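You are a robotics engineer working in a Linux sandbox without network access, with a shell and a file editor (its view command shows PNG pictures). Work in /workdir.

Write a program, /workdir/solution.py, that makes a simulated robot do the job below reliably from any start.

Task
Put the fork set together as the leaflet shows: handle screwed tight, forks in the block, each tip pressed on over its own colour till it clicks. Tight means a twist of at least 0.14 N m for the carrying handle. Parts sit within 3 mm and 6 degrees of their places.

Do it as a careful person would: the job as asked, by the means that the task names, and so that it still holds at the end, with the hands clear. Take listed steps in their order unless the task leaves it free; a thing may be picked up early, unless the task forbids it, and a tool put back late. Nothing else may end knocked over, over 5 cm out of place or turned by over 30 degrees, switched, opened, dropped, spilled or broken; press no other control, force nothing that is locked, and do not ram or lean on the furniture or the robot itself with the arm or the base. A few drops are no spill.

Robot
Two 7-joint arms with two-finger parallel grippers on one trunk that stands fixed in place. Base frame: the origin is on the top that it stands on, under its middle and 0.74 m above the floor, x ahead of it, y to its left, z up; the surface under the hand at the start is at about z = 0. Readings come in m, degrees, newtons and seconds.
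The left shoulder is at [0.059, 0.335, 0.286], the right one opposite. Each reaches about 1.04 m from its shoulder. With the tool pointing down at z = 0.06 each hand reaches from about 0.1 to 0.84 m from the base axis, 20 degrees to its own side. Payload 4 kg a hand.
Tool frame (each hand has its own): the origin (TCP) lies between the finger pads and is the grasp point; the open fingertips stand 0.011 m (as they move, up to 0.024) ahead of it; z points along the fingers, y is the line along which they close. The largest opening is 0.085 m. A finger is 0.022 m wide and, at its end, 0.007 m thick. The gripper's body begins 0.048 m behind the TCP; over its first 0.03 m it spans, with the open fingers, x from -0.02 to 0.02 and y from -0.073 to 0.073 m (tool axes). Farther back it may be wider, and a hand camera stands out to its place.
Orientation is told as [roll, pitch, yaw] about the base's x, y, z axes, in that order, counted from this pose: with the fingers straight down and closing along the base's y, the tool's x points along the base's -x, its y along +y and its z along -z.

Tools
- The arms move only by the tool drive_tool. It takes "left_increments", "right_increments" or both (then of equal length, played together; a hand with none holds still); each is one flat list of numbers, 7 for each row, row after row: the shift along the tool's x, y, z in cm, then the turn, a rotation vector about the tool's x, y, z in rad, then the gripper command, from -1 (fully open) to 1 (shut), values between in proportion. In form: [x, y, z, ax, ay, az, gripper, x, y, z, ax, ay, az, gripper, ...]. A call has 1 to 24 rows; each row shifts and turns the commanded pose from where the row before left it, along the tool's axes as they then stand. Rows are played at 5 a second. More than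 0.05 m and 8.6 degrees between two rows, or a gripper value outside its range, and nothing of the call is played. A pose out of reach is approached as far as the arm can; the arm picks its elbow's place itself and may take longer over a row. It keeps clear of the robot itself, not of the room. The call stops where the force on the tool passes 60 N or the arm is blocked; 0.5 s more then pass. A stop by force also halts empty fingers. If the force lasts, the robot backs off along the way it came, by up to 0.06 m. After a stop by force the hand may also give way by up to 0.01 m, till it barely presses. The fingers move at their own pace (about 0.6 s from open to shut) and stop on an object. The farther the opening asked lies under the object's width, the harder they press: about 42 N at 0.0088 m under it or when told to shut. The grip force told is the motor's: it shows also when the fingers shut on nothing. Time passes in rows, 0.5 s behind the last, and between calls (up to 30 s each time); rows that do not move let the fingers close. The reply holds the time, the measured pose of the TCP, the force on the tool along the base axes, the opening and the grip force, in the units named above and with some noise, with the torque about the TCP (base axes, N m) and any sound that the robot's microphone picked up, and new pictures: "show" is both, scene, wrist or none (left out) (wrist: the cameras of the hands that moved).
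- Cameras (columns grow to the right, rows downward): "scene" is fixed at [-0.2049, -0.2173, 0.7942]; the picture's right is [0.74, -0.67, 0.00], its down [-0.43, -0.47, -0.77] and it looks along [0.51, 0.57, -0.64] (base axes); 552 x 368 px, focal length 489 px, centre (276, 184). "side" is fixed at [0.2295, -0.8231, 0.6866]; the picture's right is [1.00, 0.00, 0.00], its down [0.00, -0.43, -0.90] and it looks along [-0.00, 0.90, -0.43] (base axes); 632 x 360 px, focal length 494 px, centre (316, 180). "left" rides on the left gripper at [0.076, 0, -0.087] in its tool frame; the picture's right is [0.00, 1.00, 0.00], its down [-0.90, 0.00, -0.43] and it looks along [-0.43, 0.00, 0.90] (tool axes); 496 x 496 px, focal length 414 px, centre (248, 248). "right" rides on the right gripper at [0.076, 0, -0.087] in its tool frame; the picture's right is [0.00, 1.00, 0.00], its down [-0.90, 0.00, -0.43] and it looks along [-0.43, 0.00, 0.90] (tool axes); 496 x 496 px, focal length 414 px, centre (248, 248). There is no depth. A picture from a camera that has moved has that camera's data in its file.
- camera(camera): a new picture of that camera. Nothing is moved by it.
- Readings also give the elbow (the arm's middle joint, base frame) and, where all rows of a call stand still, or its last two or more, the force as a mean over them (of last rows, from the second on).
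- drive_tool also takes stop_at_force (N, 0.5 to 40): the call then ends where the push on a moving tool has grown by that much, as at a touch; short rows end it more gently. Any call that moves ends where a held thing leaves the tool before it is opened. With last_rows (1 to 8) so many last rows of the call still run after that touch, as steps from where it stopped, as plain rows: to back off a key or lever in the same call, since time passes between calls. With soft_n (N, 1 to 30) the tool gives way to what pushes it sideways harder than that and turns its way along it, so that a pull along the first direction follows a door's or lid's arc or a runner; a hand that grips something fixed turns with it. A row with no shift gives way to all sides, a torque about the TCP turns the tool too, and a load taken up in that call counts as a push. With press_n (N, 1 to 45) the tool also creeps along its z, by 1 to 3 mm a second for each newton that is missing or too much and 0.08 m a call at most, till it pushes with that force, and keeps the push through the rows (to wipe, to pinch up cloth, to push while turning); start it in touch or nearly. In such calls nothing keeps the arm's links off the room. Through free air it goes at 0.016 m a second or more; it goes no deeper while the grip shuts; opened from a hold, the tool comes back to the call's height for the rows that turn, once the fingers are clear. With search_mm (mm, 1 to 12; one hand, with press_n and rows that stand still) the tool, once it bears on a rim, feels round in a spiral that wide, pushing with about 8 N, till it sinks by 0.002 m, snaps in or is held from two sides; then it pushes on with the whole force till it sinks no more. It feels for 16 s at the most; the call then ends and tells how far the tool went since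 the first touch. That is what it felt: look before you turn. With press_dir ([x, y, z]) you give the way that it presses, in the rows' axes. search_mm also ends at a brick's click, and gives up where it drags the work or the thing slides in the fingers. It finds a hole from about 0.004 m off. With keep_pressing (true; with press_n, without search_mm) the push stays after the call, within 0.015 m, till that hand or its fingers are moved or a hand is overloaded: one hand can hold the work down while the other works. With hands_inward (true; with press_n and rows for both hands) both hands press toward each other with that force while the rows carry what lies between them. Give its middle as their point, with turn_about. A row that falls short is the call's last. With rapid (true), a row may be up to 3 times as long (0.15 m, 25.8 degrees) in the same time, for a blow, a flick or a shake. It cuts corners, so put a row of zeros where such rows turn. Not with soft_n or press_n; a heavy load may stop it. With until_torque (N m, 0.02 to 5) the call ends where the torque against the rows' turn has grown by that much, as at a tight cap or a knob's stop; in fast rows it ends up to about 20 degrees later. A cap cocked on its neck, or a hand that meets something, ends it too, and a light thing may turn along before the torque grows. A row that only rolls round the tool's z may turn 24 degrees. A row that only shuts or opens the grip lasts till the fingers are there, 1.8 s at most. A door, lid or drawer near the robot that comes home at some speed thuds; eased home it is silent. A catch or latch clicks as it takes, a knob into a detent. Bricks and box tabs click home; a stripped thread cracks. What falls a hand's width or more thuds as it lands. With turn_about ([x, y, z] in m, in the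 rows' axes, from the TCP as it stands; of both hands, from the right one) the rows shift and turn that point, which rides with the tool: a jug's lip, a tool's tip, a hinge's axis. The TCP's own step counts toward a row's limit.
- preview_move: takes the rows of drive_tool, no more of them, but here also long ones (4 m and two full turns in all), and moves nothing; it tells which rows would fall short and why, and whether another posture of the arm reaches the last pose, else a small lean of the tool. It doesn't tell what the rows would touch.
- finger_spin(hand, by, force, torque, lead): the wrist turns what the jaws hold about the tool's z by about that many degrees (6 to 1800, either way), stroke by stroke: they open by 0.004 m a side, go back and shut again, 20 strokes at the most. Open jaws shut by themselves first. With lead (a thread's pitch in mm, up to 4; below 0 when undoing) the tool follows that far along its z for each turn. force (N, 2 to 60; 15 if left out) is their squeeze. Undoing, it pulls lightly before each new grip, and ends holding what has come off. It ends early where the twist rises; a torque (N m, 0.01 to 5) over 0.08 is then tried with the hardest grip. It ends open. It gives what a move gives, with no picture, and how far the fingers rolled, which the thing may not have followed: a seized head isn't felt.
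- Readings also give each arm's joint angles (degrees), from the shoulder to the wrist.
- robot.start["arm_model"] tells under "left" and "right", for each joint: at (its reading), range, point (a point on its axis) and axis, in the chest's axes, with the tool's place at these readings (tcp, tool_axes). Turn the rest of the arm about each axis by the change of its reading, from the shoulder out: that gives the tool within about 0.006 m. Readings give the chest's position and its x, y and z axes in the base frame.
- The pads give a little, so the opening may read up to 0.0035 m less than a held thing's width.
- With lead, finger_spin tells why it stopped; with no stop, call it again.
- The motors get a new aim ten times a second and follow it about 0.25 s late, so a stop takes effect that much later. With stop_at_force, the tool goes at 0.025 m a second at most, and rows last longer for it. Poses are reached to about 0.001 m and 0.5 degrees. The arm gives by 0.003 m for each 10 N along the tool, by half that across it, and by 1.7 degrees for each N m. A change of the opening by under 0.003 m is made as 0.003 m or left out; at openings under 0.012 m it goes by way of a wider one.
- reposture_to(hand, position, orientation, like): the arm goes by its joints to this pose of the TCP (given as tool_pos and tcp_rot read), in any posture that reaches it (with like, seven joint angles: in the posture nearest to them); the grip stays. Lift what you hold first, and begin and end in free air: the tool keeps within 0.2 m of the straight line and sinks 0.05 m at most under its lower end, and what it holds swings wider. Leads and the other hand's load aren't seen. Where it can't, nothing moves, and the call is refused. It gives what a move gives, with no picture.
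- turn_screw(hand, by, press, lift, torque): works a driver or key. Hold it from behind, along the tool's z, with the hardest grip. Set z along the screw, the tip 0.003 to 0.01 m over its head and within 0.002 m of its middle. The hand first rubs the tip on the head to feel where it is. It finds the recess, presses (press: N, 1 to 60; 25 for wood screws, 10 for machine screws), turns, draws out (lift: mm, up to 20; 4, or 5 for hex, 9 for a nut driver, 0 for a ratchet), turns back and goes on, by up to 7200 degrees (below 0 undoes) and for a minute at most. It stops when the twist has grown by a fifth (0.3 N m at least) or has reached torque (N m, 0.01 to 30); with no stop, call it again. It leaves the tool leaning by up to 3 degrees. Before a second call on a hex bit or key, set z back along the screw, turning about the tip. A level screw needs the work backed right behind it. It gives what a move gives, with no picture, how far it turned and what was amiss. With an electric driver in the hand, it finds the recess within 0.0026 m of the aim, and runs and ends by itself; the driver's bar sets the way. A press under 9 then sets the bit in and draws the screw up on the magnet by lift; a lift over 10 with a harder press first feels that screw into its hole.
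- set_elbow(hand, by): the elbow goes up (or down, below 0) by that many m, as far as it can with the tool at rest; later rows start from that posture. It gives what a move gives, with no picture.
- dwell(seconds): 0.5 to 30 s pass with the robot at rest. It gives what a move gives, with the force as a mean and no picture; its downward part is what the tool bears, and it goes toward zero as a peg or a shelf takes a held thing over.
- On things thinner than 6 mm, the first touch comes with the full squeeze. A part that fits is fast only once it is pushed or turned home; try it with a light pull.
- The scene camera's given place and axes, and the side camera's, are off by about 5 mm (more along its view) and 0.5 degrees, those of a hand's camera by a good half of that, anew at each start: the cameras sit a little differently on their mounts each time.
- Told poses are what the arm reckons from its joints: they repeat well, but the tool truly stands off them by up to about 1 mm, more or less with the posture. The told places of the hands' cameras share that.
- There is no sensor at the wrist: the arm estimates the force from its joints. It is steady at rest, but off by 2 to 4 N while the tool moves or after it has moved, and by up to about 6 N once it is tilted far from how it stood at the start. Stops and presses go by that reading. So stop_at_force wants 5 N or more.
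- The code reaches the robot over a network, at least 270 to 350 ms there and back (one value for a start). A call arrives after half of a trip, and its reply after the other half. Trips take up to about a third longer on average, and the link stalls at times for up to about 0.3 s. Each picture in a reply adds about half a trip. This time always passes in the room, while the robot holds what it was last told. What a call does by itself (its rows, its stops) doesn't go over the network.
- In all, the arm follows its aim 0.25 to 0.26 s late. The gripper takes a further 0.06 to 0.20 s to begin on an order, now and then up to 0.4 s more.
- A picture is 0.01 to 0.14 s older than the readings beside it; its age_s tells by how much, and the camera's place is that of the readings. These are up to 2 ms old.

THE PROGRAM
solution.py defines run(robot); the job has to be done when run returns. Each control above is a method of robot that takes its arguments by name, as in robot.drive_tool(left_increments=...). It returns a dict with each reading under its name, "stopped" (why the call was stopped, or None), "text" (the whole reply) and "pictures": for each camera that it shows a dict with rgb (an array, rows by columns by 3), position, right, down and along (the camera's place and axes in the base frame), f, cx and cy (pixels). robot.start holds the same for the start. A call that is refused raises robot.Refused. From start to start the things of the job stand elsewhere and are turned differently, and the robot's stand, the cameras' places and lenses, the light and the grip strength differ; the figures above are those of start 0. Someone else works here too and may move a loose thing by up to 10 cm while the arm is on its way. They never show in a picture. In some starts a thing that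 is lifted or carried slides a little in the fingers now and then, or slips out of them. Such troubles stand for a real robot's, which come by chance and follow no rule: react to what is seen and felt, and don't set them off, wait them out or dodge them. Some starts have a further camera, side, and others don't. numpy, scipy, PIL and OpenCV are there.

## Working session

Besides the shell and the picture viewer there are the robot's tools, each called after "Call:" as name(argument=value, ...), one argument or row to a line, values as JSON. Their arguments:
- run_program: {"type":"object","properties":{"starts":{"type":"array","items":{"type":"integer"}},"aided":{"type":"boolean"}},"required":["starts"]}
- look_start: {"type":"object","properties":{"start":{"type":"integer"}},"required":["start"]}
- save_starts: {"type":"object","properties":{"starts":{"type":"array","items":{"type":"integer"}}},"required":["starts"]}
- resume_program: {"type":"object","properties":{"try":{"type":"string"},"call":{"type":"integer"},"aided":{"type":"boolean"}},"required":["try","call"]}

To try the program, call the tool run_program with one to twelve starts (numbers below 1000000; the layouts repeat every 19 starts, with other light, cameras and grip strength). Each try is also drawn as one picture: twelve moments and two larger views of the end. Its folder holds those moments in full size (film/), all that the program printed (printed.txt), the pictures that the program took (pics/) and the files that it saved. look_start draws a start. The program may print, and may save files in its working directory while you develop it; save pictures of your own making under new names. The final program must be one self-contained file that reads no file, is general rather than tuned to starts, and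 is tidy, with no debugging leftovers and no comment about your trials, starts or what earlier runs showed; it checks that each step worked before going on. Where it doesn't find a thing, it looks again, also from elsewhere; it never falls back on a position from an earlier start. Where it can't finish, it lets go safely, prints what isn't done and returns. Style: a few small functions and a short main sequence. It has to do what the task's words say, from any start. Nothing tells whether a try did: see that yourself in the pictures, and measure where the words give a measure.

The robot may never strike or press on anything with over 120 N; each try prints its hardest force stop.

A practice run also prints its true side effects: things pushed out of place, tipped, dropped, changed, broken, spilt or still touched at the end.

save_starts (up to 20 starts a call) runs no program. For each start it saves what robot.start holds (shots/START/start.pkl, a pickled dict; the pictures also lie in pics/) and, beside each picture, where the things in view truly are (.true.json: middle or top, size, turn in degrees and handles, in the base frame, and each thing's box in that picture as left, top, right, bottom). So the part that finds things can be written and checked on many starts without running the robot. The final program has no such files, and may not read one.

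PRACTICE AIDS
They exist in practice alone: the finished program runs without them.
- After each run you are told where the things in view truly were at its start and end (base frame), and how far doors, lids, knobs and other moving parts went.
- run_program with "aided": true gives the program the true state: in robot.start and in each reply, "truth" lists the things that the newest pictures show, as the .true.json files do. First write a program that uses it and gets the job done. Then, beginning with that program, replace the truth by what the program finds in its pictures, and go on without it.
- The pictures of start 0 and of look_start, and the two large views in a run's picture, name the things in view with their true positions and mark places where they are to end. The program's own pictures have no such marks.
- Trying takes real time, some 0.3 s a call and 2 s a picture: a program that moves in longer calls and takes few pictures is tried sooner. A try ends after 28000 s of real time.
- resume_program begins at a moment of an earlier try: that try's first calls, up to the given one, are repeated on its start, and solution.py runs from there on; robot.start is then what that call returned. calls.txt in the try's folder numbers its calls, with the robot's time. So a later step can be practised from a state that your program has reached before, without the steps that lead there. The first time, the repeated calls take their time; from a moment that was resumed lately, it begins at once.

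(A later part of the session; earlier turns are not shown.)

```bash
cd /workdir; wc -l src/*.py; cat src/a_geo.py src/c_arm.py
```

```text
   93 src/a_geo.py
  405 src/b_see.py
  328 src/c_arm.py
   80 src/d_cell.py
  352 src/e_job.py
 1258 total
"""Puts the fondue fork set together: the handle, then the forks, then the tips.

Poses are 4 x 4 matrices in the base frame; lengths are in metres and angles in degrees.
A part's z axis points up once the part is in its place.
"""
from contextlib import suppress
from copy import copy
from dataclasses import dataclass, replace
from functools import cache
from itertools import chain, groupby, islice, product

import cv2
import numpy as np
from numpy.linalg import inv, norm
from scipy import ndimage
from scipy.optimize import least_squares
from scipy.sparse.csgraph import dijkstra

X, Y, Z = range(3)


class Trouble(Exception):
    """A step did not work out."""


# ---------------------------------------------------------------- geometry

def shift(x=0.0, y=0.0, z=0.0):
    offset = np.stack(np.broadcast_arrays(x, y, z), -1)
    pose = np.tile(np.eye(4), offset.shape[:-1] + (1, 1))
    pose[..., :3, 3] = offset
    return pose


def turn(axis, angle):
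    angle, i, j = np.radians(angle), (axis + 1) % 3, (axis + 2) % 3
    pose = np.tile(np.eye(4), np.shape(angle) + (1, 1))
    pose[..., i, i] = pose[..., j, j] = np.cos(angle)
    pose[..., j, i], pose[..., i, j] = np.sin(angle), -np.sin(angle)
    return pose


def bearing(y, x):
    return np.degrees(np.arctan2(y, x))


def nudge(step):
    """The pose that a shift and a rotation vector stand for."""
    pose = np.eye(4)
    pose[:3, 3], pose[:3, :3] = step[:3], cv2.Rodrigues(step[3:])[0]
    return pose


def step_between(a, b):
    """The shift and rotation vector, in a's axes, that lead from pose a to pose b."""
    change = inv(a) @ b
    return np.r_[change[:3, 3], cv2.Rodrigues(change[:3, :3])[0].ravel()]


def line(a, b, pace=0.04):
    """Poses on the straight way from a to b, a row apart."""
    step = step_between(a, b)
    count = int(max(norm(step[:3]) / pace, norm(step[3:]) / 0.145)) + 1
    return [a @ nudge(step * (k + 1) / count) for k in range(count)]


def carry(pose, points):
    return np.asarray(points) @ pose[..., :3, :3].swapaxes(-1, -2) + pose[..., None, :3, 3]


def combinations(*values):
    return np.array(list(product(*values)), float).T


def lattice(low, high, spacing):
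    """Points on the surface of a box."""
    points = combinations(*(np.linspace(a, b, int(abs(b - a) / spacing) + 2) for a, b in zip(low, high))).T
    return points[((points == low) | (points == high)).any(1)]


def distance(points, pose, low, high, radius):
    """From points to a solid: a box, widened all round its z axis by a radius."""
    local = carry(inv(pose), points)
    out = np.maximum(np.maximum(low - local, local - high), 0)
    sideways = np.maximum(np.sqrt(out[..., X] ** 2 + out[..., Y] ** 2) - radius, 0)
    return np.sqrt(sideways ** 2 + out[..., Z] ** 2)


def rod(pose, radius, bottom, top):
    return pose, (0, 0, bottom), (0, 0, top), radius


DOWN = turn(Y, 180)


# ---------------------------------------------------------------- the arms

LOWEST = np.array([-165, -40, -165, 16, -165, 13, -165])   # joint angles kept to
HIGHEST = np.array([165, 115, 165, 141, 165, 113, 165])
MOUNT = shift(0.076, 0, -0.087) @ turn(Y, -25.5) @ turn(Z, 90)   # a hand's camera in its tool frame
MAST = [rod(shift(), 0.058, 0, 0.12), (shift(), (-0.12, -0.02, 0), (0.07, 0.02, 0.05), 0),
        rod(shift(z=0.1) @ turn(Y, -22), 0.05, 0, 0.55), (shift(), (-0.3, -0.3, 0.6), (-0.06, 0.1, 0.9), 0)]
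WIDE, SPARE = 0.085, 0.014   # the jaws' widest opening; by how much they open round a part
FINGERTIP = 0.024            # how far the shut fingers stand ahead of the tool's origin
PALM = [((-0.052, -0.016, -0.118), (0, 0.016, -0.081), 0.017, 0.005),
        ((0, -0.04, -0.166), (0.068, 0.04, -0.138), 0.025, 0.012)]
CAMERA = [((-0.0125, -0.012, -0.024), (0.0125, 0.025, 0), 0.013, 0.005)]


def finger_boxes(gap):
    """Boxes round one finger (tool frame), each with the spacing and radius of spheres to cover it."""
    y, z = gap / 2, -0.0135 * (gap / WIDE) ** 2
    return [((-0.011, y, z - 0.013), (0.011, y + 0.007, z + FINGERTIP), 0.013, 0.0015),
            ((-0.008, y + 0.013, z - 0.013), (0.008, y + 0.0135, z + 0.018), 0.017, 0.0015),
            ((-0.02, y, z - 0.05), (0.02, y + 0.015, z - 0.016), 0.021, 0.004),
            ((-0.014, y + 0.015, z - 0.04), (0.014, y + 0.033, z - 0.02), 0.021, 0.004),
            ((-0.014, 0, -0.085), (0.014, 0.06 + y / 4, -0.052), 0.021, 0.004)]


def cover(boxes, pose):
    return np.vstack([np.insert(carry(pose, lattice(*box[:3])), 3, box[3], axis=1) for box in boxes])


def hand_spheres(gap):
    """Spheres (x, y, z, radius) that cover a hand with a margin."""
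    fingers = [cover(finger_boxes(gap), side) for side in turn(Z, (0, 180))]
    return np.vstack([*fingers, cover(PALM, shift()), cover(CAMERA, MOUNT)])


class Arm:
    """One arm: its readings, its kinematics and its plain moves."""

    def __init__(self, cell, name):
        self.cell, self.name, self.mount, self.parked = cell, name, MOUNT, False
        model = cell.state["arm_model"][name]
        joints = np.array([*model["point"][1::2], model["tcp"]])
        links = np.diff(joints, axis=0)
        self.shoulder, self.lengths = joints[0] + cell.state["chest position"], norm(links, axis=1)
        self.signs = np.ones(7)
        self.signs[::2] = np.sign(np.sum(model["axis"][::2] * np.vstack([(0, 0, 1), links]), axis=1))
        self.opening, self.casts = WIDE, []
        self.block = self.held = None   # the block as this arm sees it; the part in the hand, in the tool's frame

    def reading(self, name):
        return np.array(self.cell.state[f"{self.name}_{name}"])

    @property
    def pose(self):
        roll, pitch, yaw = self.reading("tcp_rot")
        return shift(*self.reading("tool_pos")) @ turn(Z, yaw) @ turn(Y, pitch) @ turn(X, roll) @ DOWN

    @property
    def angles(self):
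        return self.trace(self.reading("joint angles") * self.signs, [self.pose])[0]

    def frames(self, angles):
        """The frames of the seven joints; the last one is the tool's."""
        frame, frames = shift(*self.shoulder), []
        for k in range(7):
            frame = frame @ turn(Y if k % 2 else Z, angles[..., k] + 180 * (k == 6))
            frames.append(frame)
            if k % 2:
                frame = frame @ shift(z=self.lengths[k // 2])
        return np.array(frames)

    def solids(self):
        frames = self.frames(self.angles)
        limbs = [rod(frame, 0.07, -0.06, length) for frame, length in zip(frames[1::2], self.lengths)]
        return [*limbs, (frames[6], (-0.056, -0.075, -0.17), (0.1, 0.075, 0.025), 0)]

    def solve(self, pose):
        """The joint angles for tool poses, with the elbow on top."""
        upper, fore, hand = self.lengths
        x, y, z = np.moveaxis(pose[..., :3, 3] - hand * pose[..., :3, Z] - self.shoulder, -1, 0)
        span = np.sqrt(x * x + y * y + z * z)
        elbow = np.arccos(np.clip((span ** 2 - upper ** 2 - fore ** 2) / (2 * upper * fore), -1, 1))
        lean = np.arccos(z / span) - np.arctan2(fore * np.sin(elbow), upper + fore * np.cos(elbow))
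        swing = np.arctan2(y, x)
        wrist = turn(Y, -np.degrees(lean + elbow)) @ turn(Z, -np.degrees(swing)) @ pose
        return np.degrees(np.stack([swing, lean, 0 * x, elbow, np.arctan2(wrist[..., Y, Z], wrist[..., X, Z]),
                                    np.arccos(np.clip(wrist[..., Z, Z], -1, 1)),
                                    np.arctan2(-wrist[..., Z, Y], wrist[..., Z, X])], -1))

    def trace(self, angles, poses):
        """The joint angles that the arm takes as it follows poses with the least joint motion."""
        way = []
        for pose in poses:
            for _ in range(2):
                frames = self.frames(angles)
                local = inv(frames[-1]) @ frames
                axes = local[range(7), :3, [Z, Y, Z, Y, Z, Y, Z]]
                slopes = np.hstack([np.cross(local[:, :3, 3], axes), axes])
                pull = np.linalg.solve(slopes.T @ slopes + 1e-5 * np.eye(6), step_between(frames[-1], pose))
                angles = angles + np.degrees(slopes @ pull)
            way.append(angles)
        return np.array(way)

    def play(self, steps, **options):
        """Plays steps as rows; tells whether they ran to their end."""
        grip = 1 - 2 * self.opening / WIDE
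        for first in range(0, len(steps), 24):
            rows = [float(v) for step in steps[first:first + 24] for v in (*step[:3] * 100, *step[3:], grip)]
            if self.cell.call("drive_tool", **{f"{self.name}_increments": rows}, **options)["stopped"]:
                return False
        return True

    def follow(self, poses, pace=0.045, **options):
        way = [self.pose]
        for pose in [*poses, poses[-1]]:
            way += line(way[-1], pose, pace)
        return self.play([step_between(a, b) for a, b in zip(way, way[1:])], **options)

    def reposture(self, angles):
        pose = self.frames(angles)[-1]
        yaw = bearing(-pose[Y, X], -pose[X, X])
        rest = turn(Z, -yaw) @ pose @ DOWN
        turned = [bearing(-rest[Y, Z], rest[Y, Y]), bearing(-rest[Z, X], rest[X, X]), yaw]
        try:
            return not self.cell.call("reposture_to", hand=self.name, position=pose[:3, 3].tolist(),
                                      orientation=list(map(float, turned)), like=(angles * self.signs).tolist())["stopped"]
        except self.cell.robot.Refused:
            return False

    def run(self, legs):
        """Goes along a route of tool poses and joint angles; tells whether it arrived."""
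        for by_joints, group in groupby(legs, lambda leg: leg.ndim == 1):
            if not (all(map(self.reposture, group)) if by_joints else self.follow(list(group), 0.02 if self.held else 0.045)):
                return False
        return self.is_at(legs[-1], 0.01)

    def is_at(self, pose, within):
        return norm(step_between(self.pose, pose) * (1, 1, 1, 0.15, 0.15, 0.15)) < within

    def go(self, pose):
        """Goes straight to a nearby pose and settles on it."""
        for _ in range(3):
            if self.is_at(pose, 0.0012):
                return
            if not self.follow([pose], 0.02):
                self.check_hold()
                raise Trouble(f"the {self.name} arm was stopped")

    def feel(self, pose, force=7):
        """Goes slowly toward a pose till it meets something; gives the distance left."""
        self.follow([pose], 0.01, stop_at_force=force)
        return norm(step_between(self.pose, pose)[:3])

    def jaws(self, opening):
        self.opening = opening
        self.play([np.zeros(6)])

    def check_hold(self):
        if self.held and self.reading("finger_gap") < 0.0015:
            lost, self.held = self.held, None
            raise Trouble(f"the {lost.name} has left the hand")

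    def release(self):
        self.jaws(self.held.width + SPARE)
        self.held = None
        self.follow([self.pose @ shift(z=-0.05)], 0.02)


# ---------------------------------------------------------------- ways through the room

ROOMY, TIGHT = 0.01, 0.003   # the margin kept on the way through the air: by choice, and at a pinch
DRIFT = 22                   # how far the upper arm may roll out of its plain posture
NO_LOAD = np.zeros((0, 4))
RANDOM = np.random.default_rng(0)


class Planner:
    """Finds free ways for an arm among the solids known now."""

    def __init__(self, arm, solids):
        self.arm, self.solids, self.start, self.berth = arm, solids, arm.angles, ROOMY
        self.hand = hand_spheres(arm.held.width + SPARE if arm.held else arm.opening)
        self.load = arm.held.spheres() if arm.held else NO_LOAD
        self.lowest, self.highest = np.minimum(LOWEST, self.start) - 1, np.maximum(HIGHEST, self.start) + 1

    def room(self, angles, loaded=True):
        """For each set of joint angles, the free distance round each of the arm's spheres."""
        frames, (upper, fore, hand) = self.arm.frames(angles), self.arm.lengths
        groups = [(frames[1], [(0, 0, upper * k, 0.078 if k == 1 else 0.062) for k in (0.45, 0.65, 0.85, 1)]),
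                  (frames[3], [(0, 0, fore * k, 0.07 if k == 1 else 0.06) for k in (0.2, 0.4, 0.6, 0.8, 1)]),
                  (frames[5], [(0, 0, hand * k, 0.053) for k in (0.12, 0.24, 0.36, 0.48)]),
                  (frames[5], [(0, 0, hand * 0.62, 0.044), (0, 0, hand * 0.78, 0.024)])]
        limbs = np.hstack([carry(frame, np.array(spheres)[:, :3]) for frame, spheres in groups])
        spheres = np.vstack([self.hand, self.load]) if loaded else self.hand
        points = carry(frames[6], spheres[:, :3])
        limb_room = np.array([distance(limbs, *solid) for solid in self.solids])
        hand_room = distance(points, *rod(frames[1], 0.075, 0, upper))
        extent = norm(spheres[:, :3] - (0, 0, -0.22 * hand), axis=1).max() + 0.03
        for solid, near in zip(self.solids, limb_room[..., -1] < extent):
            if near.any():
                hand_room[near] = np.minimum(hand_room[near], distance(points[near], *solid))
        radii = np.vstack([*(spheres for _, spheres in groups), spheres])[:, 3]
        return np.hstack([limb_room.min(0), hand_room]) - radii

    def margin(self, poses, loaded=True):
        """The free distance at each tool pose; below zero where it can't be taken."""
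        angles, margin = self.arm.solve(poses), np.full(len(poses), -1.0)
        reached = ((angles > LOWEST) & (angles < HIGHEST)).all(1)
        if reached.any():
            margin[reached] = self.room(angles[reached], loaded).min(1)
        return margin

    def is_free(self, way, margin=0.0, loaded=True):
        """Whether a way of joint angles keeps the margin, or at least the room that it starts with."""
        if (way < self.lowest).any() or (way > self.highest).any():
            return False
        room = self.room(np.vstack([way, (way[1:] + way[:-1]) / 2]), loaded)
        return (room >= np.minimum(margin, room[0]) - 0.001).all()

    def passes(self, angles, poses, margin=0.0, loaded=True):
        """The joint angles after following poses, or None if that way isn't free."""
        if angles is None:
            return None
        way = np.vstack([angles, self.arm.trace(angles, poses)])
        return way[-1] if self.is_free(way, margin, loaded) else None

    def way_out(self, pose, angles, lift):
        """The nearest roomy pose that lies a straight way from the given one, and about so much higher."""
        up, back, x, y = combinations((0, 0.03, 0.07, 0.12, 0.18), (0, 0.05, 0.12), *[(0, -0.04, 0.04)] * 2)
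        poses = (shift(x, y, up) @ pose @ shift(z=-back))[np.argsort(np.abs(up - lift) + back + 4 * np.hypot(x, y))]
        for wanted, batch in product((2.2 * self.berth, 1.2 * self.berth), np.split(poses, (1, 15))):
            for out in batch[self.margin(batch) > wanted][:8]:
                if self.passes(angles, line(pose, out)) is not None:
                    return out
        return pose

    def glide(self, start, end):
        """Joint angles on the straight way between two sets of them, a row apart."""
        poses = self.arm.frames(np.linspace(start, end, 9))[-1]
        rows = sum(max(norm(s[:3]) / 0.035, norm(s[3:]) / 0.125) for s in map(step_between, poses, poses[1:]))
        return np.linspace(start, end, int(max(rows, np.abs(end - start).max() / 12)) + 2)

    def paths(self, start, end):
        """Free chains of joint angles from start to end, the shortest first, over stations drawn at random."""
        if self.is_free(self.glide(start, end), self.berth):
            yield [end]
        stations = start + RANDOM.uniform(-0.3, 1.3, (200, 1)).clip(0, 1) * (end - start)
        scatter = RANDOM.normal((0, -18, 0, -5, 0, 0, 0), (18, 14, 0, 14, 25, 15, 25), stations.shape)
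        stations = (stations + scatter * RANDOM.uniform(0.4, 1.3, (200, 1))).clip(LOWEST + 8, HIGHEST - 8)
        stations = np.vstack([start, end, stations[self.room(stations).min(1) > 2 * self.berth][:40]])
        lengths = norm((stations[:, None] - stations) * (2, 2, 1, 1.5, 1, 1, 0.7), axis=2) ** 1.3
        lengths[0, 1] = lengths[1, 0] = np.inf
        is_free = cache(lambda a, b: self.is_free(self.glide(stations[a], stations[b]), self.berth))
        for _ in range(100):
            onward, stops = dijkstra(lengths, indices=1, return_predecessors=True)[1], [0]
            while onward[stops[-1]] >= 0:
                stops.append(onward[stops[-1]])
            links = list(zip(stops, stops[1:]))
            if not links:
                return
            a, b = next((link for link in links if not is_free(*link)), links[RANDOM.integers(len(links))])
            if is_free(a, b):
                yield stations[stops[1:]]
            lengths[a, b] = lengths[b, a] = np.inf

    def crossing(self, angles, path, last_drift):
        """Short legs along a path and the angles at its end: rows while the elbow drifts little, else joint moves."""
        legs, stops = [], [angles]
        for end in path:
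            stops += list(np.linspace(stops[-1], end, int(np.abs(end - stops[-1]).max() / 45) + 2)[1:])
        for stop in stops[1:]:
            way = self.glide(angles, stop)
            poses = self.arm.frames(way)[-1, 1:]
            angles = self.passes(angles, poses, self.berth)
            if angles is not None and abs(angles[2] - stop[2]) < (last_drift if stop is stops[-1] else DRIFT):
                legs += list(poses)
            elif self.is_free(way, self.berth):
                legs, angles = legs + [stop], stop
            else:
                return legs, None
        return legs, angles

    def route(self, rise, plan, lift):
        """The legs that lead from a rise across and down to a plan's first pose, so that the rest can follow."""
        risen = self.arm.trace(self.start, rise)[-1]
        over = self.way_out(plan[0], self.arm.solve(plan[0]), lift)
        for path in islice(self.paths(risen, self.arm.solve(over)), 4):
            for drift in (DRIFT, 0):
                legs, angles = self.crossing(risen, path, drift)
                for k, (a, b) in enumerate(zip([over, *plan], plan)):
                    angles = self.passes(angles, line(a, b, 0.025), loaded=k == 0)
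                if angles is not None:
                    return rise + legs + line(over, plan[0], 0.025)
        return None

    def strain(self, plans):
        """How near each plan comes to the joints' ends.

        A plan is a row of poses: the arm travels to the first and goes straight on to the others.
        """
        angles = self.arm.solve(plans)
        spare = np.minimum(angles - LOWEST, HIGHEST - angles).min(1)
        return np.where(spare.min(1) > 0, (5 / np.maximum(spare, 0.1)).sum(1), np.inf)

    def costs(self, plans):
        """How strained and cramped each plan is; endless if it can't be done."""
        strain = self.strain(plans)
        margin = np.isfinite(strain) * 0.03
        for k in reversed(range(plans.shape[1])):
            margin[margin > 0] = np.minimum(margin[margin > 0], self.margin(plans[margin > 0, k], k == 0))
        return np.where(margin > 0, strain + 0.5 * np.exp(-np.abs(margin) / 0.005), np.inf)

    def choose(self, plans, costs, lift):
        """The cheapest plan that can be done, and the route to it."""
        prices = costs + norm(self.arm.solve(plans[:, 0]) - self.start, axis=1) / 300
        order = np.argsort(prices + self.strain(plans))
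        rise = line(self.arm.pose, self.way_out(self.arm.pose, self.start, lift), 0.025)
        for batch in np.array_split(order, len(order) // 100 + 1):
            totals = prices[batch] + self.costs(plans[batch])
            for plan in plans[batch[np.argsort(totals)[:min(np.isfinite(totals).sum(), 5)]]]:
                legs = self.route(rise, plan, lift)
                if legs:
                    return plan, legs
        if self.berth == TIGHT:
            raise Trouble(f"the {self.arm.name} arm has no free way")
        self.berth = TIGHT
        return self.choose(plans, costs, lift)
```

```bash
cd /workdir; cat src/d_cell.py src/e_job.py | head -c 29000
```

```text
# ---------------------------------------------------------------- the robot in its room

class Cell:
    """The link to the robot, and what is known of the room."""

    def __init__(self, robot):
        self.robot, self.state, self.heard = robot, robot.start, ""
        self.arms = [Arm(self, "left"), Arm(self, "right")]
        reach = [(arm.pose[X, 3] + 0.2, arm.shoulder[Y] + 0.1) for arm in self.arms]
        self.edges = np.max(reach, axis=0)   # walls may stand beyond these x and y
        self.fixtures = [(shift(), (-2, -2, 0), (2, 2, 0.27), 0)]   # kept out of until the table is surveyed
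        self.floor, self.views, self.snags = Floor(), [], []
        self.loose, self.fitted = [], []   # parts, the fitted ones in the block's frame
        self.block = self.colours = None

    def call(self, control, **arguments):
        self.state = getattr(self.robot, control)(**arguments)
        self.heard += str(self.state.get("heard") or "")
        return self.state

    def other(self, arm):
        return self.arms[arm is self.arms[0]]

    def furniture(self):
        """The solids that stand on the table, but for the loose parts."""
        posts = [rod(shift(*arm.shoulder), *size) for arm in self.arms for size in ((0.06, -1, 0), (0.07, -0.06, 0.06))]
        fitted = [solid for part in self.fitted for solid in part.at(self.block @ part.pose).solids()]
        return [*MAST, *posts, *self.fixtures, *fitted, *((self.block, *box, 0) for box in BLOCK if self.colours)]

    def planner(self, arm, alone=False):
        solids = [(shift(), (-2, -2, -1), (2, 2, 0), 0), (shift(x=self.edges[X]), (0, -2, 0), (1, 2, 2), 0),
                  (shift(y=self.edges[Y]), (-2, 0, 0), (2, 1, 2), 0), *self.furniture()]
        solids += [solid for part in self.loose for solid in part.solids()]
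        return Planner(arm, solids if alone else solids + self.other(arm).solids())

    def travel(self, arm, plans, costs=0.0):
        """Takes an arm to the first pose of the best of some plans, by a higher way if it is stopped; gives that plan."""
        arm.parked = False
        for lift in (0, 0.12, 0.07, 0.18):
            plan, legs = self.planner(arm).choose(plans, costs, lift)
            arrived = arm.run(legs)
            arm.check_hold()
            if arrived:
                return plan
        raise Trouble(f"the {arm.name} arm did not arrive")

    def park(self, arm):
        """Takes an arm up and out to its own side, as far as there is room."""
        if not arm.parked:
            swing, yaw = combinations(np.arange(45, -46, -15), (0, -45, 45, -90, 90))
            outward = shift(*arm.shoulder) @ turn(Z, swing * np.sign(arm.shoulder[Y]))
            poses = outward @ shift(0.31, 0, 0.11) @ turn(Z, 180 + yaw) @ DOWN
            self.travel(arm, poses[:, None], -swing / 30)
            arm.parked = True

    def snap(self, arm):
        arm.play([np.zeros(6)])
        return View(self.robot.camera(camera=arm.name)["pictures"][arm.name], arm)

    def shoot(self, arm, tools, costs=0.0):
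        """Takes a picture from the best of some tool poses."""
        self.park(self.other(arm))
        self.travel(arm, tools[:, None], costs)
        return self.snap(arm)

    def look(self, arm, point, span, tilt, unlike=()):
        """Takes a picture of a point from about so far and so much aslant, and unlike some other pictures."""
        side, slant, spin, far = combinations(range(0, 360, 45), (0, 15, 30, 45), range(0, 360, 30), (1, 1.3))
        cameras = shift(*point) @ turn(Z, side) @ turn(Y, 180 + slant) @ turn(Z, spin) @ shift(z=-span * far)
        tools = cameras @ turn(X, -5) @ inv(arm.mount)
        sight = np.linspace(point, cameras[:, :3, 3], 20, axis=1)[:, 2:]
        hidden = np.min([distance(sight, *solid) for solid in self.furniture()], axis=(0, 2)) < 0.008
        costs = np.abs(slant - tilt) / 30 + 3 * far + 5 * hidden
        for view in unlike:
            change = (cameras - view.pose)[:, :3, :3]
            costs += np.exp(-norm(change, axis=(1, 2)) ** 2) + 2 * np.exp(-2 * norm(change[..., Z], axis=1) ** 2)
        high = tools[:, Z, 3] > 0.09
        return self.shoot(arm, tools[high], costs[high])


# ---------------------------------------------------------------- finding things

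def scan(cell, tilt):
    """Pictures of the whole work space from high up, as far to the left as the table proves to reach."""
    views = []
    for y, x in product((0.28, 0.48, 0.68, 0.03, -0.23, -0.49), (0.22, 0.46)):
        with suppress(Trouble):
            views.append(cell.look(cell.arms[y < 0], (x, min(y, cell.edges[Y] - 0.05), 0), 0.46, tilt))
            cell.floor.add(views[-1])
            cell.edges = np.maximum(cell.edges, cell.floor.extent())
    return views


def close_ups(cell, arm, point, span, tilts):
    """Pictures of a point from different sides."""
    views = []
    for tilt in tilts:
        views.append(cell.look(arm, point, span, tilt, unlike=views))
    return views


def survey(cell):
    """Finds the block, the leaflets and the loose parts."""
    for tilt in (0, 15, 30):
        cell.views += scan(cell, tilt)
        if find_block(cell.views):
            break
    else:
        raise Trouble("the block is not in sight")
    cell.block, cell.colours = find_block(cell.views)
    for arm in cell.arms[::-1]:
        for _ in range(3):
            cell.views += close_ups(cell, arm, cell.block[:3, 3], 0.31, (0, 30, 30))
            if calibrate(arm, cell.views, cell.block, cell.colours):
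                break
        else:
            raise Trouble("the block's dots are not seen well")
    cell.block, cell.floor = arm.block, Floor(cell.views)
    cell.edges, cell.fixtures = cell.floor.extent(), []
    for foot, side in product(cell.floor.leaflets(), (0, 1)):
        ridge = foot @ turn(Y, LEAFLET_LEAN) @ shift(z=LEAFLET_LENGTH) @ turn(Y, -side * LEAFLET_LEAN)
        cell.fixtures.append((ridge, (0, -LEAFLET_WIDTH / 2, -LEAFLET_LENGTH), (0.05, LEAFLET_WIDTH / 2, 0), 0))
    for kind in (HANDLE, FORK, *TIPS.values()):
        cell.loose += find(cell.views, kind)[:len(HOLES) if kind is FORK else 1]


def review(cell):
    """Takes the survey's pictures again, follows the block and forgets the parts that are gone.

    Gives the pictures, and the same with only what is new in them.
    """
    views, news = [], []
    for earlier in cell.views:
        with suppress(Trouble):
            views.append(cell.shoot(earlier.arm, earlier.tool[None]))
            news.append(views[-1].since(earlier))
    rough, _ = find_block(views) or (cell.block, None)
    for arm in cell.arms:
        if calibrate(arm, views, rough, cell.colours):
            cell.block = arm.block
    cell.loose = [part for part in cell.loose if support(views, part) > 0.45]
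    return views, news


def examine(cell, view, part):
    """A part that a picture seems to show, as it proves to lie when seen from close by; None if it isn't one."""
    eye = view.pose[:3, 3]
    sight = np.linspace(eye, part.middle, 100)
    on_block = sight[distance(sight, cell.block, *BLOCK[0], 0) == 0]
    if len(on_block):
        part = part.at(shift(*on_block[0] - part.middle) @ part.pose)
    with suppress(Trouble):
        views = close_ups(cell, view.arm, part.middle, *((0.3, [30] * 4) if part.is_long else (0.22, [45] * 4)))
        part = (settle if part.is_long else orient)(views, triangulate(views, part, eye))
        is_dot = distance([part.middle], cell.block, *BLOCK[0], 0) < 0.003
        if not is_dot and support(views, part) > 0.5 and np.mean([agreement(view, part) for view in views]) > 0.3:
            return part
    return None


def search(cell, kind, views, news):
    """A loose part of a kind: first among what is new in some pictures, then on the table, also from other sides."""
    for pictures in chain([news, views], (scan(cell, tilt) for tilt in (15, 30))):
        sightings = [(view, part) for view in pictures for part in spot(view, kind)]
        for sighting in sorted(sightings, key=lambda sighting: -support(pictures, sighting[1]))[:3]:
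            part = examine(cell, *sighting)
            if part and (pictures is news or part.middle[Z] < kind.middle[Z] + 0.004):
                return part
    raise Trouble(f"no loose {kind.name} is in sight")


def laid_out(cell, kind):
    """The loose part of a kind that lies farthest to the right."""
    parts = [part for part in cell.loose if part.name == kind.name]
    if not parts:
        raise Trouble(f"no loose {kind.name} has been seen")
    return min(parts, key=lambda part: part.middle[Y])


# ---------------------------------------------------------------- taking and placing

SPINS = turn(Z, np.arange(0, 360, 10))


def grips(part, anyhow):
    """Tool poses in a part's frame and their costs, the best first: to set it in its place, or to move it anyhow."""
    heights, leans, depths = part.grips
    skews = [0] if part.is_long else range(-24, 25, 12)
    if anyhow:
        heights, leans = (*heights, heights[0] - 0.003), (120, *range(0, 120, 15), *range(135, 181, 15))
    height, lean, side, depth, skew = combinations(heights, leans, (1, -1), depths, skews)
    costs = (np.abs(height - heights[0]) + depth - depths[0]) * 60 + np.abs(lean - leans[0]) / 60 + np.abs(skew) / 12
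    poses = shift(z=height) @ turn(X, skew) @ turn(Y, lean * side) @ DOWN @ shift(z=-depth)
    overlap = (FINGERTIP - depth) * np.sin(np.radians(lean)) + 0.011 * np.abs(np.cos(np.radians(lean)))
    found = [(costs[k], poses[k]) for k in np.argsort(costs) if overlap[k] > 0.0029 and (lean[k] % 180 or side[k] > 0)]
    by_its_ends = 1, shift(z=heights[0]) @ turn(X, 90) @ shift(z=-depths[0])
    return found + [by_its_ends] * (anyhow and not part.is_long)


def taking(grasps):
    return np.stack([grasps @ shift(z=-0.06), grasps, shift(z=0.02) @ grasps @ shift(z=-0.02)], 1)


def placing(seats, lead):
    return np.stack([shift(z=lead + 0.014) @ seats, seats, seats @ shift(z=-0.05)], 1)


def fingertips(grasps, part):
    points = lattice(*finger_boxes(part.width + SPARE)[0][:2], 0.004)
    return carry(grasps, np.vstack([points, points * (1, -1, 1)]))


def clutter(cell, part, grasps):
    """How much the fingertips would come down on something other than bare table, or where they were stopped before."""
    points = fingertips(grasps, part)
    lowest = np.where(cell.floor.room(points) > 0, 1, points[..., Z]).min(1)
    snagged = sum(norm(points - snag, axis=2).min(1) < 0.006 for snag in cell.snags)
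    return 2 * (lowest < 0.012) + 0.5 * (lowest < 0.032) + 2 * snagged


def options(cell, arm, part, place):
    """The grasps with which an arm can take a part, and set it in a place if one is given, and their costs."""
    planner, found, best = cell.planner(arm, alone=True), [], np.inf
    planner.hand, planner.load = hand_spheres(part.width + SPARE), NO_LOAD
    for cost, grip in grips(part, place is None):
        cost, grasps = cost + 3 * (place is None), part.pose @ SPINS @ grip
        grasps = grasps[(grasps[:, Z, Z] < -0.4) & (np.abs(grasps[:, Z, Y]) < 0.55) & (cost < best)]
        grasps = grasps[np.isfinite(planner.costs(taking(grasps)))]
        if len(grasps):
            first, second = (0, 0) if place is None else np.sort(
                planner.costs(placing(arm.block @ place @ SPINS @ grip, part.lead)))[:2]
            costs = cost + min(second, first + 1) + clutter(cell, part, grasps) + np.abs(grasps[:, Z, Y])
            found += zip(costs, grasps)
            best = min(best, np.min(costs + planner.costs(taking(grasps))))
    return best, [(cost, grasp) for cost, grasp in found if np.isfinite(cost)]


def reach_for(cell, part, place):
    """Takes a hand over a part: for a grip that leads to its place, or else for one that gets it into the open.

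    Gives the arm, the grasp, and the place if the grip leads there.
    """
    ways = [(*options(cell, arm, part, aim), arm, aim) for arm, aim in product(cell.arms, (place, None))]
    for _, found, arm, aim in sorted(ways, key=lambda way: way[0] + 0.3 * way[2].parked):
        if found:
            with suppress(Trouble):
                cell.park(cell.other(arm))
                costs, grasps = map(np.array, zip(*found))
                arm.opening = part.width + SPARE
                return arm, cell.travel(arm, taking(grasps), costs)[1], aim
    raise Trouble(f"the {part.name} can't be gripped where it lies")


def pick_up(cell, part, place):
    """Picks up a part; gives the arm, and the place if the grip leads there."""
    cell.loose = [other for other in cell.loose if other.name != part.name or norm(other.middle - part.middle) > 0.02]
    arm, grasp, place = reach_for(cell, part, place)
    view = cell.snap(arm)
    seen = fit([view], part, LEVEL)
    if likeness(view, seen) + agreement(view, seen) < 0.45 or norm(seen.middle - part.middle) > 0.01:
        raise Trouble(f"the {part.name} has moved")
    _, grasp, lifted = taking(seen.pose @ inv(part.pose) @ grasp[None])[0]
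    arm.go(grasp @ shift(z=-0.03))
    if arm.feel(grasp, 9) > 0.005:
        cell.snags += list(carry(arm.pose, [(0, side * (arm.opening / 2 + 0.003), 0.02) for side in (1, -1)]))
        arm.go(grasp @ shift(z=-0.04))
        raise Trouble(f"something is in the way of the fingers at the {part.name}")
    arm.jaws(0)
    arm.held = between_pads(part.at(inv(arm.pose) @ seen.pose))
    arm.go(lifted)
    if abs(arm.reading("finger_gap") - part.width) > 0.003:
        raise Trouble(f"the {part.name} is not in the hand as it should be")
    return arm, place


def between_pads(held):
    """A held part as the shut jaws set it: in their middle, and square to them."""
    x, _, z = held.middle
    by_its_ends = round(held.pose[Y, Z])
    lean = 90 if by_its_ends else bearing(held.pose[X, Z], held.pose[Z, Z])
    return held.centred(shift(x, 0, z) @ turn(Z, 90 * by_its_ends) @ turn(Y, lean))


def lay_down(cell, arm, place):
    """Lays what a hand holds on bare table, if it can so that the next grip leads to its place."""
    held = arm.held
    x, y, yaw = RANDOM.uniform((0.1, -0.35, 0), (0.6, 0.35, 360), (2000, 3)).T
    pitch = RANDOM.choice((90, -90) if held.is_long else (0, 90, -90, 180), len(x))
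    rests = held.centred(shift(x, y + cell.block[Y, 3], held.radius) @ turn(Z, yaw) @ turn(Y, pitch)).pose
    room = cell.floor.room(carry(rests, np.vstack([piece.axis for piece in held.pieces]))).min(1)
    rests, costs = rests[room > 0.025], (np.abs(pitch) / 30 - 40 * np.minimum(room, 0.05))[room > 0.025]
    plans = placing(shift(z=0.012) @ rests @ inv(held.pose), 0.02)
    best = np.argsort(costs + np.maximum(cell.planner(arm).costs(plans), 1), kind="stable")[:20]
    onward = [min(6, *(options(cell, other, held.at(rest), place)[0] for other in cell.arms)) for rest in rests[best]]
    _, seat, _ = cell.travel(arm, plans[best], costs[best] + onward)
    arm.feel(shift(z=-0.02) @ seat)
    arm.release()


def insert(cell, arm, place):
    """Lowers what a hand holds into its place, feeling for the way in if it has slid, and lets go."""
    held = arm.held
    above, seat, _ = cell.travel(arm, placing(arm.block @ place @ SPINS @ inv(held.pose), held.lead))
    swings = np.array((0, 2, 4, 6, -2, -4, -6, -8, 8) if held.name == FORK.name else [0])
    for swing in turn(Y, swings * np.sign(above[Y, Y])):   # first toward the block's broad side
        arm.go(above @ swing)
        arm.feel(shift(z=-0.008) @ seat @ swing)
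        if held.name != FORK.name and arm.pose[Z, 3] - seat[Z, 3] > held.lead / 2:
            arm.play([np.zeros(6)] * 3, press_n=10, search_mm=7, press_dir=(-arm.pose[Z, :3]).tolist())
        arm.check_hold()
        if arm.pose[Z, 3] - seat[Z, 3] < held.lead / 2:
            return arm.release()
        arm.go(above @ swing)
    raise Trouble(f"the {held.name} does not go into its place")


def bring(cell, part, place):
    """Takes a part to its place."""
    arm, place = pick_up(cell, part, place)
    if place is None:
        raise Trouble(f"the {part.name} has to be laid down and gripped anew")
    insert(cell, arm, place)


def clear_hands(cell, place=None):
    """Puts down what the hands hold and takes them out of the way."""
    for arm in sorted(cell.arms, key=lambda arm: arm.parked):
        for _ in range(3):
            with suppress(Trouble):
                arm.check_hold()
                if arm.held:
                    lay_down(cell, arm, place)
                cell.park(arm)
                arm.jaws(WIDE)
                break


# ---------------------------------------------------------------- fastening

def over(cell, part, opening, heights):
    """Takes a hand straight over a part's place; gives the arm and its poses at some heights over the part's top."""
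    plans = part.pose @ SPINS[:, None] @ shift(z=part.top + np.array(heights)) @ DOWN
    arm = min(cell.arms, key=lambda arm: cell.planner(arm, alone=True).costs(arm.block @ plans).min() + arm.parked)
    cell.park(cell.other(arm))
    arm.opening = opening
    return arm, cell.travel(arm, arm.block @ plans, np.abs(arm.solve(arm.block @ plans[:, 0])[:, 6]) / 400)


def touch(cell, part, forces=()):
    """Feels with shut fingers how much too high a part stands in its place; None if it isn't there.

    If forces are given, it presses with one after the other till the part clicks.
    """
    arm, (above, near) = over(cell, part, 0, (FINGERTIP + 0.035, FINGERTIP + 0.005))
    arm.feel(shift(z=-0.017) @ near)
    height = arm.pose[Z, 3] - near[Z, 3] + 0.005
    for force in forces if abs(height) < 0.005 else ():
        arm.play([np.zeros(6)] * 8, press_n=force)
        if "snap" in cell.heard:
            break
    arm.go(above)
    return height if height > -0.007 else None


def screw_tight(cell, handle):
    arm, (above, on) = over(cell, handle, 0.055, (0.046, 0.003))
    arm.go(on)
    for _ in range(4):
        stopped = cell.call("finger_spin", hand=arm.name, by=720, lead=1, torque=0.2)["stopped"]
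        if stopped:
            break
    arm.jaws(0.055)
    arm.follow([shift(z=0.05) @ arm.pose])
    if "torque" not in str(stopped):
        raise Trouble("the handle has not come tight")


def check_seated(cell, fork):
    height = touch(cell, fork)
    if height is None or abs(height) > 0.004:
        raise Trouble("the fork does not stand in its hole")


def press_home(cell, tip):
    if touch(cell, tip, (35, 45)) is None or "snap" not in cell.heard:
        raise Trouble(f"the {tip.name} has not clicked home")


# ---------------------------------------------------------------- the job

def steps(colours):
    """The leaflet's steps in their order: what each is called, its kind of part, its place and how it is fastened."""
    yield "the handle", HANDLE, shift(z=0.004), screw_tight
    for hole in (2, 1, 0, 3, 4, 5):
        yield f"the fork at the {colours[hole]} dot", FORK, shift(y=HOLES[hole]), check_seated
    for y, colour in zip(HOLES, colours):
        yield f"the {colour} tip", TIPS[colour], shift(0, y, 0.086), press_home


def install(cell, kind, place, fasten):
    """Does one step; after a mishap it looks how things stand and tries again. Tells whether the step is done."""
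    before, goal, mishaps, cell.heard = cell.fitted, kind.at(place), [], ""
    while all(mishaps.count(mishap) < 3 for mishap in mishaps) and not any(arm.held for arm in cell.arms):
        try:
            pictures = review(cell) if mishaps else None
            if not mishaps or touch(cell, goal) is None:
                cell.fitted = before
                bring(cell, search(cell, kind, *pictures) if mishaps else laid_out(cell, kind), place)
            cell.fitted = [*before, goal]
            fasten(cell, goal)
            return True
        except Trouble as trouble:
            print(f"Mishap: {trouble}.")
            mishaps.append(str(trouble))
            clear_hands(cell, place)
    return False


def run(robot):
    cell = Cell(robot)
    try:
        survey(cell)
    except Trouble as trouble:
        print(f"Nothing is done: {trouble}.")
        return
    to_do = list(steps(cell.colours))
    while to_do and install(cell, *to_do[0][1:]):
        del to_do[0]
    clear_hands(cell)
    print(f"Not done: {', '.join(step[0] for step in to_do)}." if to_do else "The fork set is put together.")
```

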